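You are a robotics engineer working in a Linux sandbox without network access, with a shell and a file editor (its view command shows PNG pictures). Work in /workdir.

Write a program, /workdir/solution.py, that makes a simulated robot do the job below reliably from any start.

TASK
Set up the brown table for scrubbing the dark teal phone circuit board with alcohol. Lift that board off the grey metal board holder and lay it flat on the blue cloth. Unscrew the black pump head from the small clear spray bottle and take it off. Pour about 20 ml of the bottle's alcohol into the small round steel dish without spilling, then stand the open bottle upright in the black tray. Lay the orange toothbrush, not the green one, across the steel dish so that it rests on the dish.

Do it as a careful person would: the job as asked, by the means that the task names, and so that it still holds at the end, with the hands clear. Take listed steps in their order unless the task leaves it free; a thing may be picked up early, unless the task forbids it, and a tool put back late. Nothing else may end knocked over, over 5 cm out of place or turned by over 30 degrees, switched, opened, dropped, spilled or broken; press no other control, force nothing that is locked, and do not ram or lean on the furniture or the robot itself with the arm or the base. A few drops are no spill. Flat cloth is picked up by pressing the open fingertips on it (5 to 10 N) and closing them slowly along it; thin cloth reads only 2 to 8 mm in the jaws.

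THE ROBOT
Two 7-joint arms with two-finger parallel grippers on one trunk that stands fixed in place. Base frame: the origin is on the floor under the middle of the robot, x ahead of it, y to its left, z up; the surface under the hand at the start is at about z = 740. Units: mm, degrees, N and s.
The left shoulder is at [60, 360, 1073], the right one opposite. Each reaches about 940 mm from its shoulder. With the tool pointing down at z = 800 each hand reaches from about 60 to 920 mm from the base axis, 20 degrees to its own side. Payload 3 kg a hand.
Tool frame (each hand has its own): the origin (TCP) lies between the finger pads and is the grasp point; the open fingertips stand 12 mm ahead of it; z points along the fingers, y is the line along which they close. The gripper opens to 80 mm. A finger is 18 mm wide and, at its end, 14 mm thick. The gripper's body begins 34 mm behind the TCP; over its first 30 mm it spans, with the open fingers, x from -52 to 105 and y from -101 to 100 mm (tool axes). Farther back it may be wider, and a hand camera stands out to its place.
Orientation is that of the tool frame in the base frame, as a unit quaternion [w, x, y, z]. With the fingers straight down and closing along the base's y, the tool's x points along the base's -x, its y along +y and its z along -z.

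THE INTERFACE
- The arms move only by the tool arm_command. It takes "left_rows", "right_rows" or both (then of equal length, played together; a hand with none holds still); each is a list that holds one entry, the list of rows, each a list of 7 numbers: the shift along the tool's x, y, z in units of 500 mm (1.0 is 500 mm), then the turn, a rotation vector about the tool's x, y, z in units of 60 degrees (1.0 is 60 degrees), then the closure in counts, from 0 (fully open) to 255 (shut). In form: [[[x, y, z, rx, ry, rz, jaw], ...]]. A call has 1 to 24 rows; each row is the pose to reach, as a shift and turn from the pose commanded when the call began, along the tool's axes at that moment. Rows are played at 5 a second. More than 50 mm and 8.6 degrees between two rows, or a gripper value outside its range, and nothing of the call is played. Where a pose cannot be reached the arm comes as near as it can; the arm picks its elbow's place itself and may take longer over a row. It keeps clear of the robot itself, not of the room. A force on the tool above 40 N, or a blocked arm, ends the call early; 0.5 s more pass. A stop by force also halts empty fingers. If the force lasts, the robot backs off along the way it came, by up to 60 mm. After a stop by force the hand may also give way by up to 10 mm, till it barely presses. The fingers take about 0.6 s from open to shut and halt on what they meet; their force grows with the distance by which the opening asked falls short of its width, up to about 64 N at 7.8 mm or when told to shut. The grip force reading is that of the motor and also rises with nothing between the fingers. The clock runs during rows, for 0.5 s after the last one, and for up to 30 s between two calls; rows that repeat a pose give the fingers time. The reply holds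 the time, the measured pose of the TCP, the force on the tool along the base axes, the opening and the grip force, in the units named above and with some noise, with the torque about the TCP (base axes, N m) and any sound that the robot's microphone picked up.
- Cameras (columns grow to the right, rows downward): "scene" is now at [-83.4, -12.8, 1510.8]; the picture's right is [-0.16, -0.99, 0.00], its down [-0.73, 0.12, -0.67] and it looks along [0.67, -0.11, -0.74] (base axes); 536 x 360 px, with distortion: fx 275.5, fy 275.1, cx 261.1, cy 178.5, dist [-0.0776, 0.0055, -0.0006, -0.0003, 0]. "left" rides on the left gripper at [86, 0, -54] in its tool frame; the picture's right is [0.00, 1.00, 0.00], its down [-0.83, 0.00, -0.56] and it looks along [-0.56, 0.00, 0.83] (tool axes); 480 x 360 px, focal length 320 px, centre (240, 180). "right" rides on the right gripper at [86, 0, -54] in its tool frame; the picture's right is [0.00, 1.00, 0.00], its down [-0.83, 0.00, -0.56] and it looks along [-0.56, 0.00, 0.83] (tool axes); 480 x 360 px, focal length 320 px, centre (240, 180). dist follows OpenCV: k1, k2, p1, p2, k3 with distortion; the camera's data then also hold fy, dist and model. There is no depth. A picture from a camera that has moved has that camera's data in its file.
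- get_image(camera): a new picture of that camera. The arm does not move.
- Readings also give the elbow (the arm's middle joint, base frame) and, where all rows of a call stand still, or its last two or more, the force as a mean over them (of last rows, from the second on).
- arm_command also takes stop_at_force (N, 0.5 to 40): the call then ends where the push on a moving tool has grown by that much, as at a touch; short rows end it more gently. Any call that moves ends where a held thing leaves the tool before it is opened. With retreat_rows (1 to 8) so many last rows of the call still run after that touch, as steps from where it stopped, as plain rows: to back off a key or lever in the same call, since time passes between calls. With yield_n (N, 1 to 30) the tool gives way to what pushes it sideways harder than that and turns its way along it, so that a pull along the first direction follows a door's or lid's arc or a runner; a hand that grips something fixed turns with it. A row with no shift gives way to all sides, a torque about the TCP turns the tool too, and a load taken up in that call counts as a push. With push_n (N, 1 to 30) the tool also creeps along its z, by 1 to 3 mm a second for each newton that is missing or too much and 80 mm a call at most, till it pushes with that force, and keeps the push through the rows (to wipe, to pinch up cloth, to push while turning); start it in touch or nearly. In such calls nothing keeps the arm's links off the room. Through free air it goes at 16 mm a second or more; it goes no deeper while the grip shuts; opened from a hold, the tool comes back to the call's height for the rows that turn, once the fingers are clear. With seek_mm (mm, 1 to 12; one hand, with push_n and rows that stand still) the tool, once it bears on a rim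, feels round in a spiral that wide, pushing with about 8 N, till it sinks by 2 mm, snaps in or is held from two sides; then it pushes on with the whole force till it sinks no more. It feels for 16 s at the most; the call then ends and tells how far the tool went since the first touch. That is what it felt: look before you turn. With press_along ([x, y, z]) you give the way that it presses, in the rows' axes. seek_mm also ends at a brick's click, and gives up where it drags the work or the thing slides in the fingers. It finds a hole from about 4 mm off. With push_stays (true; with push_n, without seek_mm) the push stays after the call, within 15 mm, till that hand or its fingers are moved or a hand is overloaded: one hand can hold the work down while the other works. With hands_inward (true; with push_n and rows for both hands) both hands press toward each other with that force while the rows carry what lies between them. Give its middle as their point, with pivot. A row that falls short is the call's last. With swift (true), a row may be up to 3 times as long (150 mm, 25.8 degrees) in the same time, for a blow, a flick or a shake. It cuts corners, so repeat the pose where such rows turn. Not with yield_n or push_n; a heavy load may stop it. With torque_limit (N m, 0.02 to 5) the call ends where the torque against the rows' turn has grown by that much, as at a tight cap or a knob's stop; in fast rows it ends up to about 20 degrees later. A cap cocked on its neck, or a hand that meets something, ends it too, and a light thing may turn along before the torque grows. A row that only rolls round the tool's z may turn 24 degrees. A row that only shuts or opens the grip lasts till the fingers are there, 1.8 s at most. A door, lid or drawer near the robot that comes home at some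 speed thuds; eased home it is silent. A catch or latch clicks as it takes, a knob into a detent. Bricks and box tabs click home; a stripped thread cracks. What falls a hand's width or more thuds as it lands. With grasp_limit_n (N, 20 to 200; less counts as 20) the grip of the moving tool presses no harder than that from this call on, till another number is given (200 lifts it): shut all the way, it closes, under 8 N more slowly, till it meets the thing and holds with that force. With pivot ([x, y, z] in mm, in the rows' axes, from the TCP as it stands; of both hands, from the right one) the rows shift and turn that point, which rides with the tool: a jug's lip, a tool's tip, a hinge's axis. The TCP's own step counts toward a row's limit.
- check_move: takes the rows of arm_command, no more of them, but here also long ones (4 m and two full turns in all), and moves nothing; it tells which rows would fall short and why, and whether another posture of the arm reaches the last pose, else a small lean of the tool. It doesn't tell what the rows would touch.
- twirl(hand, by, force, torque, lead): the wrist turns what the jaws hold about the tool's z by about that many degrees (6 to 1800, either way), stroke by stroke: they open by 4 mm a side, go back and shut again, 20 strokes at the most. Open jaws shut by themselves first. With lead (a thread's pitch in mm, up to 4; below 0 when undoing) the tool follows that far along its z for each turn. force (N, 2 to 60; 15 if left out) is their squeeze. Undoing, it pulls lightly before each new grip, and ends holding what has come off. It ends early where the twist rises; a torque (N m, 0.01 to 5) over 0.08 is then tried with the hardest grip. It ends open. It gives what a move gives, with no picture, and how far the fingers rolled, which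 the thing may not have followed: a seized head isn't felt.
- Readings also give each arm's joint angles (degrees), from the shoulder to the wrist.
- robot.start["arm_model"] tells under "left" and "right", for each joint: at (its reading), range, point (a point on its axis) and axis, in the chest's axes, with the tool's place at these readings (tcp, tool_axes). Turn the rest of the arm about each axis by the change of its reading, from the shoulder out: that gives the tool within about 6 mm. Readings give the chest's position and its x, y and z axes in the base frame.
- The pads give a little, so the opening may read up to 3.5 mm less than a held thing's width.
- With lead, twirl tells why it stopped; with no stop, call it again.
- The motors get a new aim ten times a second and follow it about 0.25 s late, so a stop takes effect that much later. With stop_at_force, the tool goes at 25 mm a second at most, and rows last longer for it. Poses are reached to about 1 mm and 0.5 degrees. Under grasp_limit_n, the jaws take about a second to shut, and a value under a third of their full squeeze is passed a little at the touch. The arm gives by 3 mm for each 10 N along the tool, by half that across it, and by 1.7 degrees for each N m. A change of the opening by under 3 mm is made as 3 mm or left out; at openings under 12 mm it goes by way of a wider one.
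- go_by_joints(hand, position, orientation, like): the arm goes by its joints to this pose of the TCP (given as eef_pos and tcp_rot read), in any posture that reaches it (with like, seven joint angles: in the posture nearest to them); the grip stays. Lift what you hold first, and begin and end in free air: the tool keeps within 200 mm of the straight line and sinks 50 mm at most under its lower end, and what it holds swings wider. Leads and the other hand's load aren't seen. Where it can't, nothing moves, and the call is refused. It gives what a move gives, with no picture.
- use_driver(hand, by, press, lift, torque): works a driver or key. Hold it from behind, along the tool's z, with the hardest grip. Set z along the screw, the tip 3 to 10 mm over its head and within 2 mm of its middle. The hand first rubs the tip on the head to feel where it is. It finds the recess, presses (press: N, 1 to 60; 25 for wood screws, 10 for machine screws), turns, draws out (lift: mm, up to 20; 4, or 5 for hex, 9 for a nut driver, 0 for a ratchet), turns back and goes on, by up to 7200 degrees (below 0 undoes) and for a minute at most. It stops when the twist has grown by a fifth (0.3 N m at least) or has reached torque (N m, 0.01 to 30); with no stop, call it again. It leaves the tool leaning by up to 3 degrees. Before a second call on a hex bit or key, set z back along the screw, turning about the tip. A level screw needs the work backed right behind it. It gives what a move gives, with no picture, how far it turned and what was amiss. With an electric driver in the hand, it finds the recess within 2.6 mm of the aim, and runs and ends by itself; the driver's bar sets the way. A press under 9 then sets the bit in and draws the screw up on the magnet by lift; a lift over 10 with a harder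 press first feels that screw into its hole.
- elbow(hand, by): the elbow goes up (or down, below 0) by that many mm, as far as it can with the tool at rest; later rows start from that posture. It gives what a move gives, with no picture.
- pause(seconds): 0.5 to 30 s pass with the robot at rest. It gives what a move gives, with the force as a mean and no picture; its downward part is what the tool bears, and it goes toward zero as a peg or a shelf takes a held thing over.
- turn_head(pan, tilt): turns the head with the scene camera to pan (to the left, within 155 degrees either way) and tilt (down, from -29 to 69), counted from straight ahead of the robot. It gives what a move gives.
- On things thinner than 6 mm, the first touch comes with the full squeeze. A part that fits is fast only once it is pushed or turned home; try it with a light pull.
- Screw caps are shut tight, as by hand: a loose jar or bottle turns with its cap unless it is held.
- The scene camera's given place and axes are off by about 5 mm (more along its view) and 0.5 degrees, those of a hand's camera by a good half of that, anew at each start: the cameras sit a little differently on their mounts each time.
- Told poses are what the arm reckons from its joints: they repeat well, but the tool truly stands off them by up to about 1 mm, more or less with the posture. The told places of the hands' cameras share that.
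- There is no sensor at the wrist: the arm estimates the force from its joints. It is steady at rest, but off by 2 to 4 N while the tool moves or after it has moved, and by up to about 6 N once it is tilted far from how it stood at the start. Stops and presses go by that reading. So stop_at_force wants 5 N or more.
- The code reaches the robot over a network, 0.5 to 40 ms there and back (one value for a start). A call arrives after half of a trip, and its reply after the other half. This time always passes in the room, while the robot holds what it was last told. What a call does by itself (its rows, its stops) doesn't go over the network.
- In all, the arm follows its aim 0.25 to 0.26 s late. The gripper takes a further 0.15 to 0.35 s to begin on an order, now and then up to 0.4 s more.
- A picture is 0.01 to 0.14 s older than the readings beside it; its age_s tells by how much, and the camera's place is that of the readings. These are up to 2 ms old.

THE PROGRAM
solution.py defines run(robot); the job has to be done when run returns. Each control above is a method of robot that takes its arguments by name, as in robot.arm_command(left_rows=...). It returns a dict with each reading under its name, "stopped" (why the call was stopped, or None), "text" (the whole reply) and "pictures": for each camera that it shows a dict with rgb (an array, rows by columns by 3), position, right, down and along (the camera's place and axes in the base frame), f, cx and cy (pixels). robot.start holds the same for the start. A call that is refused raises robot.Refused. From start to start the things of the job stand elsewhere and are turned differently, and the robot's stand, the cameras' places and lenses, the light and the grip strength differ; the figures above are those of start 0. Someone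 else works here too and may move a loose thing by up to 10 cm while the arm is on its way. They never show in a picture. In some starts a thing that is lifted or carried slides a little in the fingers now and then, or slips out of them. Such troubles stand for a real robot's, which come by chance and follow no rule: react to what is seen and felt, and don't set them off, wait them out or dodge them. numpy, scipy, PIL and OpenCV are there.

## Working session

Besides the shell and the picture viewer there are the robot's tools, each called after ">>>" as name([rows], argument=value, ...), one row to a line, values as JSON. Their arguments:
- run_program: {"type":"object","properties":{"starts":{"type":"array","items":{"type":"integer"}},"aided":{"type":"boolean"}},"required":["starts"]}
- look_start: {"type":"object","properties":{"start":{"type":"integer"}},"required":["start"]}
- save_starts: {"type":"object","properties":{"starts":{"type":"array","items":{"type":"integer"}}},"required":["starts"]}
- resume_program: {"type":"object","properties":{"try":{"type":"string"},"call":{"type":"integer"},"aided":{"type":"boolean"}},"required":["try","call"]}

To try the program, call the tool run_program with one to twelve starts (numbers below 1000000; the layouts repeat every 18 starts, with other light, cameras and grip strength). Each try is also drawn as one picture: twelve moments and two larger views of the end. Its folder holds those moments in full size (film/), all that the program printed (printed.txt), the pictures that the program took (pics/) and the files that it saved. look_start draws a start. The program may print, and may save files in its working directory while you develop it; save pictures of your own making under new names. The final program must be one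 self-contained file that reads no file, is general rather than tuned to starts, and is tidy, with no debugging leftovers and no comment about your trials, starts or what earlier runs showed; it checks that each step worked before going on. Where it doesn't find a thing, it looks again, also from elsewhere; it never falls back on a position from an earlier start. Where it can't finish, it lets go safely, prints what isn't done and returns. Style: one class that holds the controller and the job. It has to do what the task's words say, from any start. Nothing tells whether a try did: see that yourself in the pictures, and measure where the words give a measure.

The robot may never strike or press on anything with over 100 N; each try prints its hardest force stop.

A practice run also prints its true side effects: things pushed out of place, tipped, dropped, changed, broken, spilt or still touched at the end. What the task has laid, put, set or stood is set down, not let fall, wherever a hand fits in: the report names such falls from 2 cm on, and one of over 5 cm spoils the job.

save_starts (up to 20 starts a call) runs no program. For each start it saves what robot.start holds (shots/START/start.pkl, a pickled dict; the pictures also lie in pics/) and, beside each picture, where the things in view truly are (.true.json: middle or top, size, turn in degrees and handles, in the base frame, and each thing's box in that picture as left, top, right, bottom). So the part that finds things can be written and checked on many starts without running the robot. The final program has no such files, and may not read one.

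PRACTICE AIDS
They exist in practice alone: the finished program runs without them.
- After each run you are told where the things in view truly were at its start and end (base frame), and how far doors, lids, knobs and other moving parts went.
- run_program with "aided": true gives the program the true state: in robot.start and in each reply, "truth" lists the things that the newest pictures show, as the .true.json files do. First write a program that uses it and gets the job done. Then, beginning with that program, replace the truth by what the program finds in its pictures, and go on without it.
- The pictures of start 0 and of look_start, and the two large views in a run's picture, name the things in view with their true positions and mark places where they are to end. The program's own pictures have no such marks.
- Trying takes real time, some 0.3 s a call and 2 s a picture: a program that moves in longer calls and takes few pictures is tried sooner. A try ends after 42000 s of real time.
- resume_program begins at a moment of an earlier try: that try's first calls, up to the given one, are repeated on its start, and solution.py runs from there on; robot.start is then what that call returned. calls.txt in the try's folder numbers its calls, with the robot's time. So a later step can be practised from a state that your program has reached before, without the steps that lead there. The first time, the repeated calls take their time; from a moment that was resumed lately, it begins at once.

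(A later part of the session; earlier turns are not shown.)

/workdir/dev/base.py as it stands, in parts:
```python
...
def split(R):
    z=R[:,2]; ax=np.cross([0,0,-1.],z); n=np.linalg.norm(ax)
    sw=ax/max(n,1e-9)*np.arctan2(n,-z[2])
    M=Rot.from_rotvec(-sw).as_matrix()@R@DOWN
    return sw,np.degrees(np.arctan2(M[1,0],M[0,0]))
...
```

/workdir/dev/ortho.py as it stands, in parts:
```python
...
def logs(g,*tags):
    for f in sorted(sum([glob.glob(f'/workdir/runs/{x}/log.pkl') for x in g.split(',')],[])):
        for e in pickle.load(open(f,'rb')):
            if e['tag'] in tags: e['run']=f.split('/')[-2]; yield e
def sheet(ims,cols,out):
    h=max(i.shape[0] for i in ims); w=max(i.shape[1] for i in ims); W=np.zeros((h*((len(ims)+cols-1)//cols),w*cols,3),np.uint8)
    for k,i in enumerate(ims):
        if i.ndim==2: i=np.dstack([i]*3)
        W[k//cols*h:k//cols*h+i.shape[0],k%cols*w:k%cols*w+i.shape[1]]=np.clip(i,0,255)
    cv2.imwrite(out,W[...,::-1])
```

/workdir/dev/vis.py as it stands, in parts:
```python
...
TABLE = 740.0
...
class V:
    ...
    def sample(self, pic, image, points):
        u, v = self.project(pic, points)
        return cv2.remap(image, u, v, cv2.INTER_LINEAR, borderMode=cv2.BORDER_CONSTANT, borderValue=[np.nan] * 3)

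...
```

```bash
cd /workdir/dev; cat vis.py; echo ------; cat cal.py; echo ------; cat lev.py; echo -----; cat ortho.py; echo -----; cat ev.py
```

```text
import itertools
import cv2
import numpy as np
from scipy.spatial.transform import Rotation

TABLE = 740.0
UP = np.array([0.0, 0.0, 1.0])
AREA = (280, 1080, -640, 560)


def turn(axis, angle):
    return Rotation.from_euler(axis, angle, degrees=True).as_matrix()


def edge(a, b, count, depth=9.0):
    """Marks along the line a-b: rows of point, outward normal (to the right of the line) and depth of the thing."""
    a, b = np.array(a, float), np.array(b, float)
    normal = np.cross(b - a, UP)
    normal /= np.linalg.norm(normal)
    return [[*(a + (b - a) * (k + 0.5) / count), *normal, depth] for k in range(count)]


def box(length, width, height, count):
    corners = [(x * length / 2, y * width / 2, height) for x, y in ((1, 1), (-1, 1), (-1, -1), (1, -1), (1, 1))]
    return [m for a, b in zip(corners, corners[1:]) for m in edge(a, b, count)]


def arc(radius, height, angles):
    return [[radius * c, radius * s, height, c, s, 0, radius / 2]
            for c, s in zip(np.cos(np.radians(angles)), np.sin(np.radians(angles)))]


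def flanks(radius, heights):
    return [m for h in heights for m in arc(radius, h, (90, -90))]


BRUSH_WIDTH = ((-89, -83, -70, -40, -12, 2, 20, 50, 66, 82, 89), (2, 5, 6.5, 7, 6, 7, 4.5, 3.2, 5.6, 5.8, 2))
BRUSH = [[x, side * w, 9 + x / 30, 0, side, 0, 1.2 if -73 < x < -11 else w]
         for x in np.arange(-84, 85, 8) for w in [np.interp(x, *BRUSH_WIDTH)] for side in (1, -1)]
BRUSH += [[x, y, z, way, 0, 0, 8] for x, z, way in ((-89, 6, -1), (-71, 11, 1), (-13, 13, -1), (89, 13, 1)) for y in (-1.5, 1.5)]
BOARD = [m for a, b, count, depth in (
    ((-23, 24), (-23, -17), 8, 2), ((-24, -18), (-46, -18), 4, 3), ((-58, -25), (-22, -25), 7, 3),
    ((-46, -18), (-47, -8), 2, 2), ((-47, -8), (-58, -8), 2, 2), ((-10, 10), (-10, 23), 3, 5),
    ((-12, 25), (-22, 25), 2, 7), ((-5, -16), (-10, -4), 3, 7), ((35, -4), (59, -1), 6, 4),
    ((34.5, 7), (34.5, -3), 3, 7), ((60, 6), (50, 6), 3, 3), ((-20, -4), (-12, -4), 0, 6), ((-12, -4), (-20, -4), 3, 6))
    for m in edge((*a, 0), (*b, 0), count, depth)]
CAP = (flanks(12.3, (98, 102, 106, 109)) + flanks(6.6, (124, 127, 130)) + arc(6.6, 131, range(-60, 61, 24))
       + arc(12.3, 95, range(110, 251, 20)))
# name: outline, colour cue, full contrast, step in yaw (0: round), range of yaw, least score
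THINGS = {
    "board": (BOARD, "teal", 0.25, 10, 360, 0.5),
    "cloth": (box(186, 186, 4, 10), "blue", 0.7, 10, 90, 0.5),
    "bottle": (CAP, "black", 0.6, 0, 0, 0.5),
    "dish": (arc(40, 19, range(0, 360, 8)), "grey", 0.2, 0, 0, 0.5),
    "tray": (box(150, 190, 10, 10), "black", 0.5, 9, 180, 0.5),
    "brush": (BRUSH, "orange", 0.4, 5, 360, 0.5),
}


class V:
    @staticmethod
    def project(pic, points):
        d = np.asarray(points, np.float32) - np.float32(pic["position"])
        z = np.maximum(d @ np.float32(pic["along"]), 1)
        x, y = d @ np.float32(pic["right"]) / z, d @ np.float32(pic["down"]) / z
        if "dist" in pic:
            k1, k2, p1, p2, k3 = np.float32(pic["dist"])
            r = np.minimum(x * x + y * y, 3)
            gain = 1 + r * (k1 + r * (k2 + r * k3))
            x, y = x * gain + 2 * p1 * x * y + p2 * (r + 2 * x * x), y * gain + p1 * (r + 2 * y * y) + 2 * p2 * x * y
        return np.float32(pic["cx"] + pic["f"] * x - 0.5), np.float32(pic["cy"] + pic.get("fy", pic["f"]) * y - 0.5)

    def sample(self, pic, image, points):
        u, v = self.project(pic, points)
        return cv2.remap(image, u, v, cv2.INTER_LINEAR, borderMode=cv2.BORDER_CONSTANT, borderValue=[np.nan] * 3)

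    @staticmethod
    def cue(pic, name, blur=0.7):
        r, g, b = cv2.split(np.log(cv2.GaussianBlur(np.float32(pic["rgb"]), (0, 0), blur) + 10))
        image = {"teal": np.minimum(g - r, g - b + 0.3), "blue": b - np.maximum(r, g),
                 "black": -g - 0.7 * np.abs(b - r), "grey": np.minimum(b - r, 0.1) + (g - r),
                 "orange": np.minimum(r - b, 1.8 * (g - b)), "light": g}[name]
        if "hidden" in pic:
            image[pic["hidden"]] = np.nan
        return image

    def contrast(self, pic, image, marks, poses, spread, full):
        """Share of the outline that shows, for each pose (x, y, z, yaw)."""
        point, normal = marks[:, :3], marks[:, 3:6]
        pairs = np.float32(np.vstack([point - normal * np.minimum(marks[:, 6:], spread), point + normal * spread]))
        scores = []
        for part in np.array_split(np.float32(poses), len(poses) // 8000 + 1):
            c, s = np.cos(np.radians(part[:, 3:])), np.sin(np.radians(part[:, 3:]))
            x, y, z = pairs.T
            placed = np.stack([c * x - s * y, s * x + c * y, z + 0 * c], -1) + part[:, None, :3]
            inner, outer = np.split(self.sample(pic, image, placed), 2, axis=1)
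            step = (inner - outer) / full
            seen = np.isfinite(step).sum(1)
            scores.append(np.nansum(np.tanh(1.5 * np.maximum(step, -0.2)), 1) / np.maximum(seen, 0.4 * len(marks)))
        return np.concatenate(scores)

    def spot(self, name, pic, near=None, reach=130, base=TABLE):
        marks, cue, full, yaw_step, yaw_range, least = THINGS[name]
        marks, image = np.array(marks, float), self.cue(pic, cue)
        x0, x1, y0, y1 = AREA if near is None else (near[0] - reach, near[0] + reach + 1, near[1] - reach, near[1] + reach + 1)
        step = 8 if name in ("cloth", "tray") else 4
        def score(poses, spread):
            if not yaw_step:
                away = poses[:, :2] - pic["position"][:2]
                poses[:, 3] = np.degrees(np.arctan2(away[:, 1], away[:, 0]))
            return self.contrast(pic, image, marks, poses, spread, full)
        grid = lambda *axes: np.stack(np.meshgrid(*axes), -1).reshape(-1, 4).astype(float)
        poses = grid(np.arange(x0, x1, step), np.arange(y0, y1, step), [base], [0])
        if yaw_step:
            local = self.sample(pic, image, poses[None, :, :3] + 8 * UP)[0] if len(poses) < 32000 else np.concatenate([self.sample(pic, image, p[None, :, :3] + 8 * UP)[0] for p in np.array_split(poses, 4)])
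            n = len(np.arange(x0, x1, step))
            local = np.nan_to_num(local - np.nanmedian(local)).reshape(-1, n)
            keep = cv2.dilate(local, np.ones((9, 9))).ravel() > 0.7 * full
            if near is not None and reach < 30: keep[:] = True
            poses = np.vstack([poses[keep] + [0, 0, 0, a] for a in range(0, yaw_range, yaw_step)])
        if not len(poses): return None, 0, 0
        s = score(poses, 1.3 * step)
        out = []
        pixel = None
        for _ in range(4):
            best = poses[s.argmax()]
            s = np.where(np.linalg.norm(poses[:, :2] - best[:2], axis=1) < 12, -1, s)
            pixel = np.linalg.norm(best[:3] - pic["position"]) / pic["f"]
            for k in (2, 4, 8, 16):
                d = np.arange(-3, 4) / k
                trial = best + grid(d * step, d * step, [0], d * yaw_step if yaw_step else [0])
                t = score(trial, max(2.6 * step / k, 1.5 * pixel, 3 if step > 4 else 1))
                best = trial[t.argmax()]
            out.append((t.max(), best))
        out.sort(key=lambda o: -o[0])
        rival = max([o[0] for o in out if np.linalg.norm(o[1][:2] - out[0][1][:2]) > 25] + [0])
        return out[0][1], out[0][0], rival
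------
exec(open('/workdir/dev/fing.py').read().split("D=[]")[0])
PE=np.array([[[7.7,42.5,10],[7.7,47,10]],[[7.7,49.9,-5],[7.7,49.9,8]],[[4.7,47.2,-6.85],[-5.3,47.2,-6.85]]]); NN=np.array([(0,0,1),(0,1,0),(0,1,0)],float)
_c={}
def calib(k,h):
    if (k,h) in _c: return _c[k,h]
    s=pickle.load(open(f'/workdir/shots/{k}/start.pkl','rb')); p=s['pictures'][h]; R=Rq(s[h+'_tcp_rot'])
    q=dict(p,position=R.T@(np.array(p['position'])-s[h+'_eef_pos']),**{a:R.T@p[a] for a in('right','down','along')})
    L=cv2.GaussianBlur(np.sqrt(p['rgb'].mean(2).astype(np.float32)),(0,0),1.5); U=np.linspace(0,1,6)
    P=(PE[:,:1]+U[:,None]*(PE[:,1:]-PE[:,:1])).reshape(-1,3); N=np.repeat(NN,6,0)*.5; P=np.vstack([P,P*[1,-1,1]]); N=np.vstack([N,N*[1,-1,1]])
    def f(G):
        X=P-G[:,None,:3]; return np.nan_to_num(np.clip(sample(q,L,X+N)-sample(q,L,X-N),-1,3)).mean(1)
    _c[k,h]=search(f,[0,0,0],[10,8,11],[1,1,1],4)[0]; return _c[k,h]
def fixed(e):
    p=dict(e['pic']); h=e['cam']
    if h!='scene': p['position']=p['position']+Rq(e['state'][h+'_tcp_rot'])@calib(int(e['run'].split('start')[1]),h)
    return p
def rect(p,c,ax,ay,xr,yr,res,g=10):
    X,Y=np.meshgrid(np.arange(*xr,res),np.arange(yr[1],yr[0],-res)); P=c+X[...,None]*ax+Y[...,None]*ay; u,v=project(p,P); o=cv2.remap(p['rgb'],u,v,cv2.INTER_CUBIC)
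    o=np.uint8(255*(o/255.)**.7)
    for a in range(int(np.ceil(xr[0]/g))*g,xr[1],g):
        cv2.putText(o,str(a),(int((a-xr[0])/res)-8,10),0,.3,(255,255,0))
        for b in range(int(np.ceil(yr[0]/g))*g,yr[1],g): cv2.circle(o,(int((a-xr[0])/res),int((yr[1]-b)/res)),1,(255,0,0),-1); cv2.putText(o,str(b),(0,int((yr[1]-b)/res)+3),0,.3,(255,255,0))
    return o
------
import numpy as np, cv2, pickle, glob, sys
from scipy.ndimage import gaussian_filter1d
def proj(pic,P):
    d=np.asarray(P,float)-pic['position']; z=d@np.array(pic['along'])
    return np.stack([pic['cx']+pic['f']*(d@np.array(pic['right']))/z,pic['cy']+pic['f']*(d@np.array(pic['down']))/z],-1)
def sample(pic,P,img=None):
    uv=(proj(pic,P)-.5).astype(np.float32)
    return cv2.remap(pic['rgb'].astype(np.float32) if img is None else img,uv[...,0],uv[...,1],cv2.INTER_CUBIC,borderMode=cv2.BORDER_REPLICATE)
def level(pic,foot,lo=15,hi=72):
    d=foot-pic['position']; side=np.cross(d,[0,0,1.]); side/=np.linalg.norm(side)
    h=np.arange(lo-5,hi+5,.25); u=np.arange(-14,14.1,.5)
    P=foot+h[:,None,None]*np.array([0,0,1.])+u[None,:,None]*side
    g=np.log(sample(pic,P).mean(-1)+5)
    r=gaussian_filter1d(g,10,axis=0)-gaussian_filter1d(g,2,axis=0)
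    sc=np.percentile(r,30,axis=1); sc[(h<lo)|(h>hi)]=0
    i=sc.argmax(); sc2=sc[np.abs(h-h[i])>3].max()
    return h[i],sc[i],sc2
if __name__=='__main__':
    for f in sorted(glob.glob(f'/workdir/runs/{sys.argv[1]}/log.pkl')):
        out=[]
        for e in pickle.load(open(f,'rb')):
            if e['tag'] in('level0','level1'):
                foot=np.array(e['truth']['small spray bottle']['centre'])-[0,0,52]
                h,a,b=level(e['pic'],foot,hi=72 if e['tag']=='level0' else 58)
                out.append(f"{e['tag'][-1]}: {h:.1f} ({a:.2f}/{b:.2f}) cam{e['pic']['position'][2]-foot[2]:.0f}")
        print(f.split('/')[-2],' | '.join(out))
-----
import numpy as np, cv2, pickle, glob
def project(pic,P):
    d=np.asarray(P,np.float32)-np.float32(pic['position']); z=np.maximum(d@np.float32(pic['along']),1)
    x,y=d@np.float32(pic['right'])/z,d@np.float32(pic['down'])/z
    if 'dist' in pic:
        k1,k2,p1,p2,k3=pic['dist']; r=np.minimum(x*x+y*y,3); g=1+r*(k1+r*(k2+r*k3))
        x,y=x*g+2*p1*x*y+p2*(r+2*x*x),y*g+p1*(r+2*y*y)+2*p2*x*y
    return np.float32(pic['cx']+pic['f']*x-.5),np.float32(pic['cy']+pic.get('fy',pic['f'])*y-.5)
def ortho(pic,x0,x1,y0,y1,z,res,img=None):
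    X,Y=np.meshgrid(np.arange(x1,x0,-res),np.arange(y1,y0,-res),indexing='ij')
    u,v=project(pic,np.stack([X,Y,np.full(X.shape,z)],-1))
    return cv2.remap(pic['rgb'] if img is None else img,u,v,cv2.INTER_LINEAR)
def logs(g,*tags):
    for f in sorted(sum([glob.glob(f'/workdir/runs/{x}/log.pkl') for x in g.split(',')],[])):
        for e in pickle.load(open(f,'rb')):
            if e['tag'] in tags: e['run']=f.split('/')[-2]; yield e
def sheet(ims,cols,out):
    h=max(i.shape[0] for i in ims); w=max(i.shape[1] for i in ims); W=np.zeros((h*((len(ims)+cols-1)//cols),w*cols,3),np.uint8)
    for k,i in enumerate(ims):
        if i.ndim==2: i=np.dstack([i]*3)
        W[k//cols*h:k//cols*h+i.shape[0],k%cols*w:k%cols*w+i.shape[1]]=np.clip(i,0,255)
    cv2.imwrite(out,W[...,::-1])
-----
exec(open('/workdir/dev/cal.py').read()); exec(open('/workdir/dev/vis.py').read())
import sys,time
NAME=dict(board='phone mainboard',cloth='microfibre cloth',bottle='small spray bottle',dish='steel parts dish',tray='black board tray',brush='toothbrush')
v=V()
def hidden(p,gap):
    m=np.zeros((360,480),np.uint8)
    m[262:]=1
    return m>0
def ev(name,runs,*tags,show=None):
    ims=[]
    for tag in tags:
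        out=[];t0=time.time()
        for e in logs(runs,tag):
            p=fixed(e); t=e['truth'][NAME[name]]; c=np.array(t.get('centre',t.get('top')),float)
            if e['cam']!='scene': p['hidden']=hidden(p,0)
            base=c[2]-.5 if name=='board' else TABLE
            b,s,r=v.spot(name,p,None if e['cam']=='scene' else c+[7,-5,0],base=base)
            if b is None: out.append('none'); continue
            yr=THINGS[name][4]; dy=(b[3]-t.get('yaw',0)+yr/2)%yr-yr/2 if yr else 0
            out.append(f"{b[0]-c[0]:.1f},{b[1]-c[1]:.1f}"+(f",{dy:.0f}" if yr else '')+f"({s:.2f}/{r:.2f})")
            if show:
                im=p['rgb'].copy(); u,w=v.project(p,np.array(THINGS[name][0])[:,:3]@turn('z',b[3]).T+b[:3])
                for a,bb in zip(u,w): cv2.circle(im,(int(round(a)),int(round(bb))),0,(255,0,255),-1)
                ims.append(im)
        print(name,tag,' '.join(out),f'{(time.time()-t0)/len(out):.1f}s')
    if show: sheet(ims,4,show)
```

```bash
cd /workdir/dev; cat px.py; echo -----; cat inhand.py; echo ----; cat tags.py; cat ../solution.py
```

```text
exec(open('/workdir/dev/aided.py').read())
exec(open('/workdir/dev/lev.py').read().split("if __name__")[0])
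DISH={3:((489,145),-75,58.5),4:((486,-112),-105,51.5),5:((400,93),-105,43),6:((516,164),-165,56.2),7:((640,247),-105,47)}
import io,contextlib
class P(A):
    def __init__(s,robot,k):
        if 'left_eef_pos' not in robot.start: robot.start=robot.pause(seconds=.5)
        super().__init__(robot); s.jaw['left']=255; s.jaw['right']=gapjaw(50)
        s.S=np.array([560,-30,885.]); s.RL=ori(-100,90); s.D=np.array([*DISH[k][0],TABLE]); s.az=DISH[k][1]; s.L0=DISH[k][2]
    def pp(s,th,h=None,fwd=-28,clear=2.5):
        R=ori(s.az,90-th); lip=s.D+Rz(s.az)[:,0]*fwd+[0,0,lip_h(th,fwd,clear) if h is None else h]
        return lip-R@np.array([-66,0,9.]),R
    def begin(s,fwd=-28):
        s.move('left',s.S,ori(-100,45),astep=4)
        s.move('left',*s.pp(55,150,-60),step=20,astep=4); s.move('left',*s.pp(60,90,-40),step=15,astep=4)
        s.move('left',*s.pp(70,fwd=fwd),astep=2,step=10)
    def end(s):
        s.note(s.r.pause(seconds=2))
        s.move('left',*s.pp(50,130),step=15,astep=4)
        s.move('left',s.S,ori(-100,45),step=20,astep=4); s.move('left',s.S,s.RL,astep=4)
        S=s.S; RN=ori(-10,25); N=S+[0,0,38]
        s.jaw['right']=gapjaw(55)
        s.move('right',N-RN[:,2]*70+[0,0,30],RN); s.move('right',N,RN,step=10); s.grip('right',force=40)
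        s.grip('left',80); s.move('left',S-s.RL[:,2]*60,step=15); s.move('left',S-s.RL[:,2]*165)
        s.move('left',s.S-s.RL[:,2]*165+[0,0,50],ori(-100,70)); s.note(s.r.pause(seconds=2)); pic=s.look('left','level1')
        foot=np.array(s.truth['small spray bottle']['centre'])-[0,0,52]
        s.L1=level(pic,foot,8,58)
        s.move('right',[560,-300,950]); s.move('left',[560,250,1000],ori(-90,30))
        s.aim('left',s.D,ori(-60,25),260); s.look('left','after')
def experiment(robot,k,fn):
    buf=io.StringIO()
    with contextlib.redirect_stdout(buf):
        s=P(robot,k)
        try: fn(s); s.end()
        finally: pickle.dump(s.log,open('log.pkl','wb'))
    print('\n'.join(l[:150] for l in buf.getvalue().splitlines() if l.startswith(('SHORT','#'))))
    print('level',s.L0,'->',np.round(s.L1,2),'drop',s.L0-s.L1[0])
def which(robot):
    tr=robot.get_image(camera='scene')['truth']
    c=[t for t in tr if t['name']=='circuit board holder'][0]['centre']; d=[t for t in tr if t['name']=='steel parts dish']
    return min(DISH,key=lambda k:np.hypot(*np.subtract(DISH[k][0],d[0]['centre'][:2]))) if d else 7
def brisk(s,top,hold=3,fwd=-28,rate=4,clear=2.5):
    s.begin(fwd)
    up=[t for t in top-rate*np.arange(10,0,-1) if t>70]
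    s.follow('left',[s.pp(t,fwd=fwd,clear=clear) for t in up+[top]*hold]); print('# top',top,round(s.tilt(),1),'hold',hold,'fwd',fwd)
    s.follow('left',[s.pp(t,fwd=fwd,clear=clear) for t in [t for t in top-6*np.arange(1,8) if t>70]+[70]])
-----
exec(open('/workdir/dev/base.py').read())
import glob,sys
for f in sorted(sum([glob.glob(f'/workdir/runs/{g}/log.pkl') for g in sys.argv[1].split(',')],[])):
    out=[];prev={};last={}
    for e in pickle.load(open(f,'rb')):
        st=e['state']
        for n in ['phone mainboard','small spray bottle','spray pump head','toothbrush']:
            t=e['truth'].get(n)
            if t is None or t is last.get(n): continue
            last[n]=t
            for h in SIDE:
                r=Rq(st[h+'_tcp_rot']).T@(np.array(t['centre'])-st[h+'_eef_pos'])
                if np.linalg.norm(r)<60 and st[h+'_gripper_force']>8:
                    o=prev.get((n,h))
                    if o is None or np.abs(r-o).max()>2.2: out.append(f"{e['tag']}:{n.split()[-1][:5]}{h[0]}{np.round(r).astype(int).tolist()}".replace(' ','')); prev[n,h]=r
    print(f.split('/')[-2],' '.join(out))
----
import sys,pickle,glob,numpy as np
from PIL import Image,ImageDraw
# usage: tags.py out cols scale crop|- runglob tag...
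out,cols,sc,box,rg=sys.argv[1],int(sys.argv[2]),float(sys.argv[3]),sys.argv[4],sys.argv[5]; tags=sys.argv[6:]
ims=[]
for f in sorted(sum([glob.glob(f'/workdir/runs/{g}/log.pkl') for g in rg.split(',')],[])):
    for e in pickle.load(open(f,'rb')):
        if e['tag'] in tags:
            i=Image.fromarray(e['pic']['rgb'])
            if box!='-': i=i.crop(tuple(int(x) for x in box.split(',')))
            i=i.resize((int(i.width*sc),int(i.height*sc)),Image.BICUBIC); ImageDraw.Draw(i).text((2,2),f.split('/')[-2].replace('start','')+' '+e['tag'],fill=(255,0,0)); ims.append(i)
w=max(i.width for i in ims);h=max(i.height for i in ims)
W=Image.new('RGB',(w*cols,h*((len(ims)+cols-1)//cols)))
for k,i in enumerate(ims): W.paste(i,((k%cols)*w,(k//cols)*h))
W.save(out); print(len(ims),W.size)
exec(open('/workdir/dev/px.py').read())
def run(robot):
    k=which(robot); top={3:91,4:93,5:97,6:92,7:95}[k]
    experiment(robot,k,lambda s:brisk(s,top))
```

```bash
cd /workdir/dev; cat fing.py | head -40; cat ../runs/013_start4/printed.txt | cut -c1-200; ls ../runs/013_start4 ../shots/0 ../shots/0/pics
```

```text
exec(open('/workdir/dev/ortho.py').read()); exec(open('/workdir/dev/base.py').read())
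import itertools
from scipy.optimize import minimize
def sample(pic,img,P):
    u,v=project(pic,P); sh=u.shape
    return cv2.remap(img,u.reshape(-1,sh[-1]),v.reshape(-1,sh[-1]),cv2.INTER_LINEAR,borderMode=cv2.BORDER_CONSTANT,borderValue=np.nan).reshape(sh)
def search(score,c,span,step,levels=5):
    c=np.array(c,float); step=np.array(step,float); n=np.round(np.array(span)/step)
    for _ in range(levels):
        G=c+np.array(list(itertools.product(*[np.arange(-k,k+1) for k in n])))*step
        s=score(G); c=G[s.argmax()]; step=step/2; n=np.minimum(n,2)
    return c,s.max()
D=[]
for k in range(38):
    s=pickle.load(open(f'/workdir/shots/{k}/start.pkl','rb'))
    for h in SIDE:
        p=s['pictures'][h]; R=Rq(s[h+'_tcp_rot'])
        q=dict(p,position=R.T@(np.array(p['position'])-s[h+'_eef_pos']),**{a:R.T@p[a] for a in('right','down','along')})
        q['L']=cv2.GaussianBlur(np.sqrt(p['rgb'].mean(2).astype(np.float32)),(0,0),1.5); D.append(q)
print(q['position'],q['along'],q['down'])
def model(m):
    zt,yo,zb,yb,yi=m; P=[];N=[]
    for sg in(1,-1):
        for u in np.linspace(0,1,6):
            P+=[(9,sg*(42+5*u),zt),(9,sg*yo,-5+13*u),(5-10*u,sg*yb,zb),(-2*u,sg*yi,2-2*u)]; N+=[(0,0,1),(0,sg,0),(0,sg,0),(0,-sg,0)]
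    return np.array(P),np.array(N)*.5
def sc(q,m):
    P,N=model(m)
    def f(G):
        X=P-G[:,None,:3]; X=X+np.radians(G[:,None,3:])*np.cross(q['along'],P-[9,0,0])
        return np.nan_to_num(np.clip(sample(q,q['L'],X+N)-sample(q,q['L'],X-N),-1,3)).mean(1)
    return f
if __name__=='__main__':
    m=np.array([11.,49,-7,48,40])
    for it in range(4):
        O=np.array([search(sc(q,m),[0,0,0,0],[10,8,10,0],[1,1,1,1],3)[0] for q in D]); 
        O-=np.median(O,0)
        for i in (0,1,3,4):
            vs=m[i]+np.arange(-2,2.01,.1)
            m[i]=vs[np.argmax([sum(sc(q,np.r_[m[:i],v,m[i+1:]])(o[None])[0] for q,o in zip(D,O)) for v in vs])]
[5.6] survey scene L[ 399  399 1099] 79.9 R[ 400 -400 1100] 79.9 | 
[7.7] board_far left L[584 268 919] 79.9 R[ 399 -400 1100] 79.9 | 
[10.8] board_near left L[636 254 825] 64.0 R[ 400 -400 1100] 79.9 | 
[11.7] board_pre left L[636 258 789] 64.0 R[ 399 -400 1100] 79.9 | 
board gap 49.6 [636.5 258.7 773.9]
[17.4] board_held left L[636 258 799] 49.6 R[ 400 -400 1100] 79.9 | mainboard [635 250 791] y-90.0 t1
[19.1] board_held left L[636 258 904] 49.6 R[ 400 -400 1100] 79.9 | mainboard [636 250 897] y-90.0 t1
back 10
[21.8] cloth_far left L[794 -47 904] 49.6 R[ 400 -400 1100] 79.9 | mainboard [802 -51 896] y-29.0 t1
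back 10
[23.1] cloth_near left L[794 -46 814] 49.6 R[ 400 -400 1100] 79.9 | mainboard [802 -51 806] y-29.0 t1
SHORT left stopped in row 7 (left hand): the force on the tool changed by as much as was asked; the c [794.6 -47.2 758.9] [794. -47. 749.]
board down 4.308890084531299
[33.6] board_done left L[794 -47 849] 64.5 R[ 400 -400 1100] 79.9 | mainboard [802 -53 747] y-29.0 t0; cloth [801 -53 743] yNone tNone
[43.5] bottle_far right L[597 187 884] 64.5 R[ 555 -109 1003] 79.9 | 
[44.7] bottle_near right L[597 187 883] 64.5 R[ 615 -100  904] 60.1 | 
[46.6] bottle_pre right L[597 187 884] 64.5 R[ 616 -100  843] 60.1 | 
cap gap 23.9
[50.3] bottle_held right L[597 186 883] 64.5 R[ 615 -100  873] 23.9 | bottle [ 614 -100  822] y-90.0 t0; head [ 614 -100  830] y-90.0 t0
[52.0] bottle_held right L[597 186 883] 64.5 R[560 -30 950] 23.9 | bottle [560 -30 899] y-90.0 t0; head [560 -30 908] y-90.0 t0
[53.1] level0 left L[589 133 963] 64.5 R[560 -30 950] 23.9 | 
[53.9] level0 left L[589 133 951] 64.5 R[561 -30 950] 23.9 | 
[55.9] take_near left L[571  29 883] 64.5 R[561 -30 950] 23.9 | 
body gap 36.3
[58.8] left_held left L[560 -29 883] 36.3 R[561 -30 950] 23.9 | bottle [559 -30 899] y-90.0 t1
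it has come off its thread and is still held -630.0 stopped: it has come off its thread and is still held
[96.7] twirled right L[560 -29 885] 36.1 R[559 -30 962] 23.9 | bottle [559 -30 900] y-87.0 t0; head [559 -30 919] y-180.0 t0
[96.7] left_held left L[560 -29 885] 36.1 R[559 -30 962] 23.9 | 
SHORT right stopped in row 9 (right hand): the force on the tool changed by as much as was asked; the  [559.9 -31.2 956. ] [560. -31. 952.]
[100.5] cap_loose right L[560 -29 885] 36.1 R[559 -31 956] 60.1 | head [559 -30 913] y-180.0 t0
[-45.1, 42.0, 46.8, 116.8, 59.4, 76.0, 40.1]
[117.3] cap_side_far right L[560 -29 885] 36.1 R[ 585 -177  955] 60.1 | 
[118.4] cap_side_near right L[560 -29 884] 36.1 R[568 -78 955] 60.1 | 
cap gap 24.1
[125.9] pump_held right L[560 -29 884] 36.1 R[ 559  -29 1070] 24.1 | head [ 559  -30 1027] y-180.0 t0
spot (58.4, np.float64(585.0), -230, 0)
[133.8] pump_over right L[560 -29 885] 36.1 R[ 584 -229  829] 24.1 | head [ 627 -228  831] y-89.0 t90
SHORT right stopped in row 6 (right hand): the force on the tool changed by as much as was asked; the  [ 584.3 -229.7  752.4] [ 585. -230.  748.]
[139.9] pump_done right L[560 -29 884] 36.1 R[ 584 -229  850] 50.1 | head [ 626 -226  753] y-90.0 t90
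reset right [-41.2 -44.5  29.4 149.1  21.3  72.8 -26. ]
goj right [400.1, -400.2, 1099.7] [-6.8, -38.8, 0.0, 150.4, 0.1, 68.3, -6.6] None
[146.5] prepour scene L[560 -29 884] 36.1 R[ 400 -400 1099] 50.1 | 
pour az (99.75, -105, np.float64(132.27742542699193), np.float64(48.97702685942972))
[151.2] dish_left left L[517   3 859] 36.1 R[ 399 -400 1099] 50.1 | bottle [513  -9 867] y-84.0 t55
[152.6] dish_left2 left L[512 -13 804] 36.1 R[ 400 -400 1100] 50.1 | bottle [509 -26 811] y-81.0 t60
[152.6] pour scene L[512 -13 804] 36.1 R[ 400 -400 1100] 50.1 | 
tilt 89.1544824644825
[159.8] poured left L[510 -21 773] 36.0 R[ 399 -400 1099] 50.1 | bottle [506 -36 778] y-72.0 t70
[165.5] left_held left L[560 -29 885] 36.0 R[ 399 -400 1100] 50.1 | bottle [559 -31 900] y-87.0 t0
[168.3] neck_far right L[560 -29 884] 36.0 R[ 530  -24 1016] 55.2 | 
[169.7] neck_near right L[560 -29 884] 36.0 R[542 -26 959] 55.2 | 
[171.2] neck_pre right L[561 -27 883] 36.0 R[560 -29 924] 54.7 | bottle [560 -28 898] y-87.0 t1
neck gap 37.0 [-2.7, 20.2, 38.3, 124.2, -58.7, 34.2, 90.2]
[177.4] neck_held right L[588 133 885] 79.9 R[560 -30 923] 37.0 | bottle [559 -30 901] y-87.0 t0
[178.6] level1 left L[588 132 965] 79.9 R[560 -29 923] 37.0 | 
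[179.3] level1 left L[588 133 952] 79.9 R[560 -30 922] 37.0 | 
reset left [-36.3 -43.1  25.3 149.8  17.9  71.3 -22.9]
goj left [400.1, 399.9, 1100.1] [-6.7, -38.6, 0.0, 150.2, -0.1, 68.5, -6.4] None
tray 0 5.424082519384145 20.0
[192.2] tray_far right L[ 400  399 1100] 79.9 R[ 892 -280  921] 37.0 | bottle [ 892 -280  899] y-72.0 t0
tray 0 5.424082519384145 20.0
[193.9] tray_near right L[ 399  400 1100] 79.9 R[ 892 -281  860] 37.0 | bottle [ 891 -281  838] y-72.0 t0
SHORT right stopped in row 8 (right hand): the force on the tool changed by as much as was asked; the  [ 892.2 -281.   818.4] [ 892. -281.  814.]
bottle down 818.4
[200.7] tray_done right L[ 400  399 1099] 79.9 R[ 867 -283  872] 54.9 | bottle [ 891 -281  796] y-72.0 t0
[205.0] brush_far right L[ 400  399 1099] 79.9 R[ 536 -426  923] 54.9 | 
[206.4] brush_near right L[ 399  399 1100] 79.9 R[ 617 -408  821] 39.9 | 
[207.5] brush_pre right L[ 399  400 1099] 79.9 R[ 618 -408  767] 39.9 | toothbrush [ 590 -360  748] y-152.0 t0
brush gap 0.0 [ 617.9 -408.9  752.6]
[213.5] brush_held right L[ 400  400 1099] 79.9 R[ 617 -408  777] 0.0 | 
[215.5] brush_held right L[ 399  400 1099] 79.9 R[ 617 -409  898] 0.0 | 
[218.0] brushdish_far right L[ 399  400 1099] 79.9 R[ 485 -113  901] 0.0 | 
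[218.9] brushdish_near right L[ 399  400 1100] 79.9 R[ 484 -112  822] 0.0 | 
brush down 10.700000000000045
[226.8] brush_done right L[ 399  400 1099] 79.9 R[ 485 -112  899] 30.0 | 
reset right [-130.7   57.4  135.   147.8  -36.5   81.8   26.7]
goj right [399.7, -400.8, 1100.6] [-6.9, -38.6, 0.1, 150.1, 0.0, 68.7, -6.5] None
[234.8] end scene L[ 399  399 1099] 79.9 R[ 399 -400 1100] 30.0 | 
../runs/013_start4:
calls.txt
film
film.png
log.pkl
pics
printed.txt
solution.py

../shots/0:
pics
start.pkl

../shots/0/pics:
000_left.json
000_left.png
000_left.true.json
000_right.json
000_right.png
000_right.true.json
000_scene.json
000_scene.png
000_scene.true.json
```

View /workdir/start0/pics/000_scene.png

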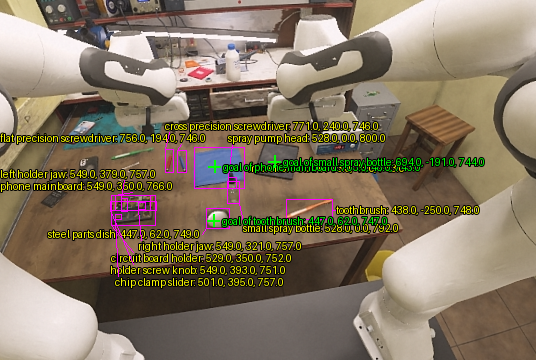

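```bash
cd /workdir/dev; python3 tags.py /tmp/a.png 3 1 - '013_start[2-7]' survey
```

```text
6 (1608, 720)
```

View /tmp/a.png

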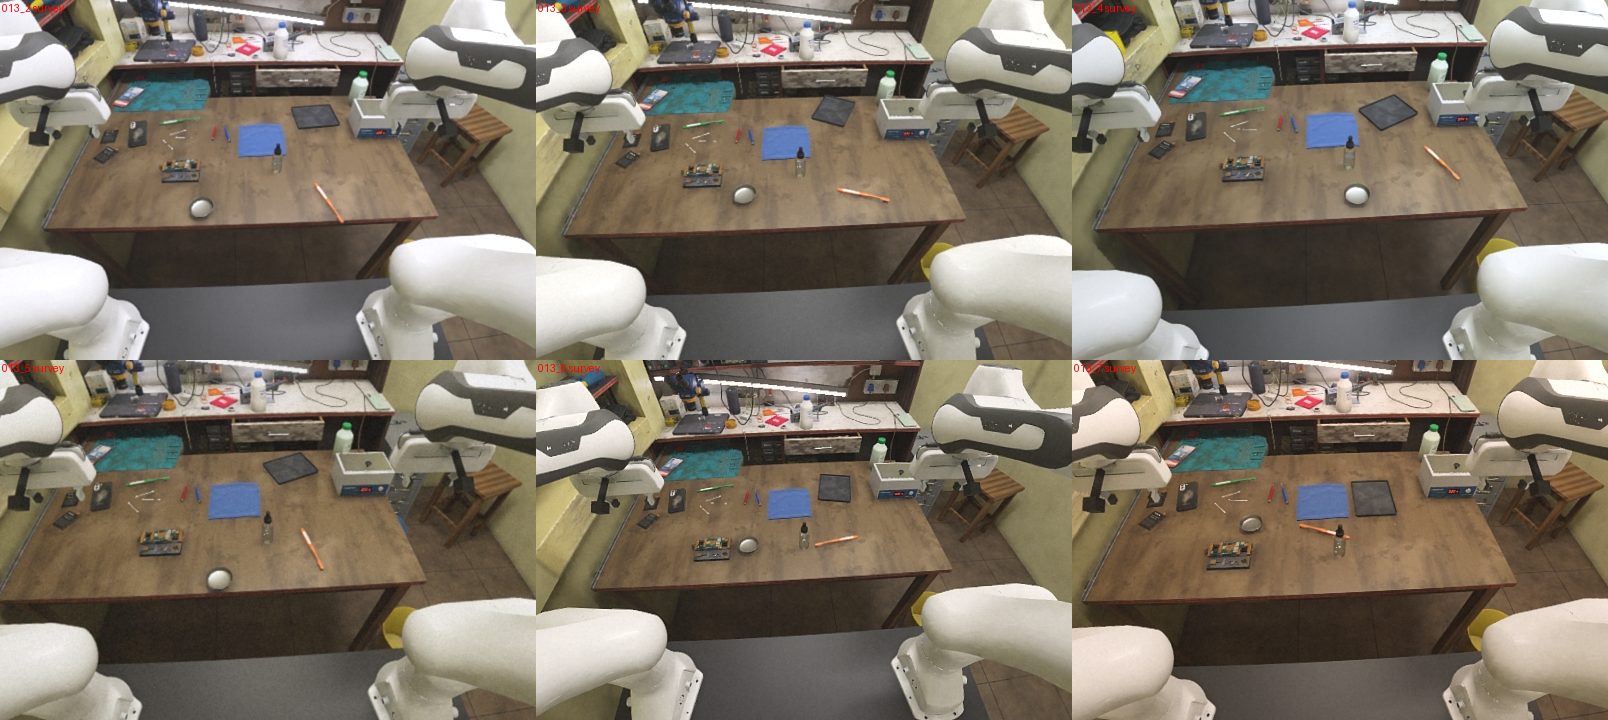

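```bash
cd /workdir/dev; cat > map1.py <<'EOF'
exec(open('/workdir/dev/cal.py').read()); exec(open('/workdir/dev/vis.py').read())
v=V(); CELL=4
GRID=np.stack(np.meshgrid(np.arange(240,1100,CELL),np.arange(-680,760,CELL),[TABLE],indexing='ij'),-1)[:,:,0]
def disc(d): n=int(d/CELL)|1; return cv2.getStructuringElement(cv2.MORPH_ELLIPSE,(n,n))
ims=[]
for e in logs('012_start1,013_start*','survey'):
    p=e['pic']; rgb=v.sample(p,np.float32(p['rgb']),GRID)
    r,g,b=cv2.split(np.log(cv2.GaussianBlur(rgb,(0,0),0.8)+10))
    mid=(slice(50,150),slice(70,270))
    off=[c-np.nanmedian(c[mid]) for c in (r-b,r-g,g)]
    like=np.uint8((np.abs(off[0])<0.16)&(np.abs(off[1])<0.09)&(np.abs(off[2])<0.45))
    like=cv2.morphologyEx(like,cv2.MORPH_OPEN,disc(20))
    n,lab=cv2.connectedComponents(like); bare=np.uint8(lab==np.bincount(lab[like>0]).argmax())
    top=cv2.morphologyEx(bare,cv2.MORPH_CLOSE,disc(230),borderType=cv2.BORDER_CONSTANT,borderValue=0)
    white=np.uint8(off[2]>0.3); tall=cv2.morphologyEx(cv2.morphologyEx(white,cv2.MORPH_CLOSE,disc(30)),cv2.MORPH_OPEN,disc(60))
    o=np.nan_to_num(rgb); m=np.dstack([bare*120+tall*130,top*200,bare*255]); ims+=[o[::-1,::-1],m[::-1,::-1]]
    if e['run'][-1]=='4': print({k:(t.get('centre',t.get('top')),t.get('size')) for k,t in e['truth'].items()})
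sheet(ims,4,'/tmp/a.png')
EOF
python3 map1.py
```

```text
{'phone mainboard': ([636.0, 250.0, 766.0], [118.0, 50.0, 3.0]), 'microfibre cloth': ([803.0, -52.0, 743.0], None), 'small spray bottle': ([615.0, -100.0, 792.0], [38.0, 38.0, 104.0]), 'steel parts dish': ([486.0, -112.0, 749.0], [80.0, 80.0, 19.0]), 'black board tray': ([892.0, -281.0, 744.0], [136.0, 176.0]), 'toothbrush': ([607.0, -413.0, 748.0], [179.0, 15.0, 16.0]), 'right holder jaw': ([636.0, 221.0, 757.0], None), 'spray button': ([615.0, -100.0, 865.0], None), 'left holder jaw': ([636.0, 279.0, 757.0], None), 'circuit board holder': ([616.0, 250.0, 752.0], [136.0, 93.0, 24.0]), 'holder screw knob': ([636.0, 293.0, 751.0], None), 'spray pump head': ([615.0, -100.0, 800.0], [25.0, 25.0, 106.0]), 'chip clamp slider': ([588.0, 295.0, 757.0], None), 'flat precision screwdriver': ([856.0, 94.0, 746.0], [131.0, 14.0, 12.0]), 'cross precision screwdriver': ([871.0, 140.0, 746.0], [131.0, 14.0, 12.0]), 'cotton swab': ([826.0, 268.0, 742.0], [74.0, 4.0, 4.0]), 'cleaner lid': ([859.0, -540.0, 856.0], None), 'ultrasonic cleaner': ([860.0, -540.0, 796.0], [190.0, 130.0, 113.0])}
```

View /tmp/a.png

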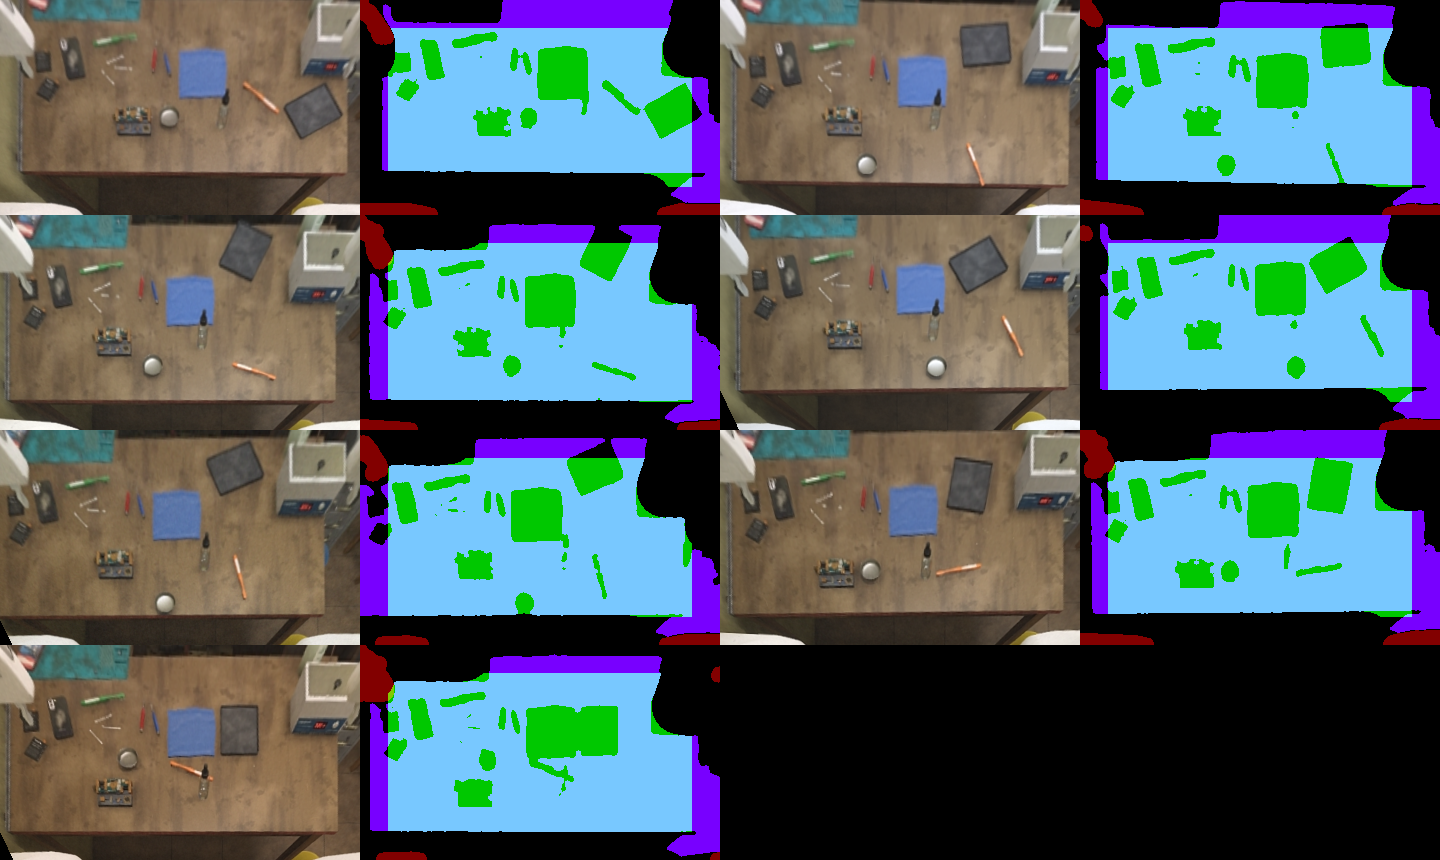

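```bash
cd /workdir/dev; python3 tags.py /tmp/a.png 6 0.62 - '013_start[2357]' cloth_far board_done tray_near tray_done brush_pre brush_done
```

```text
24 (1782, 892)
```

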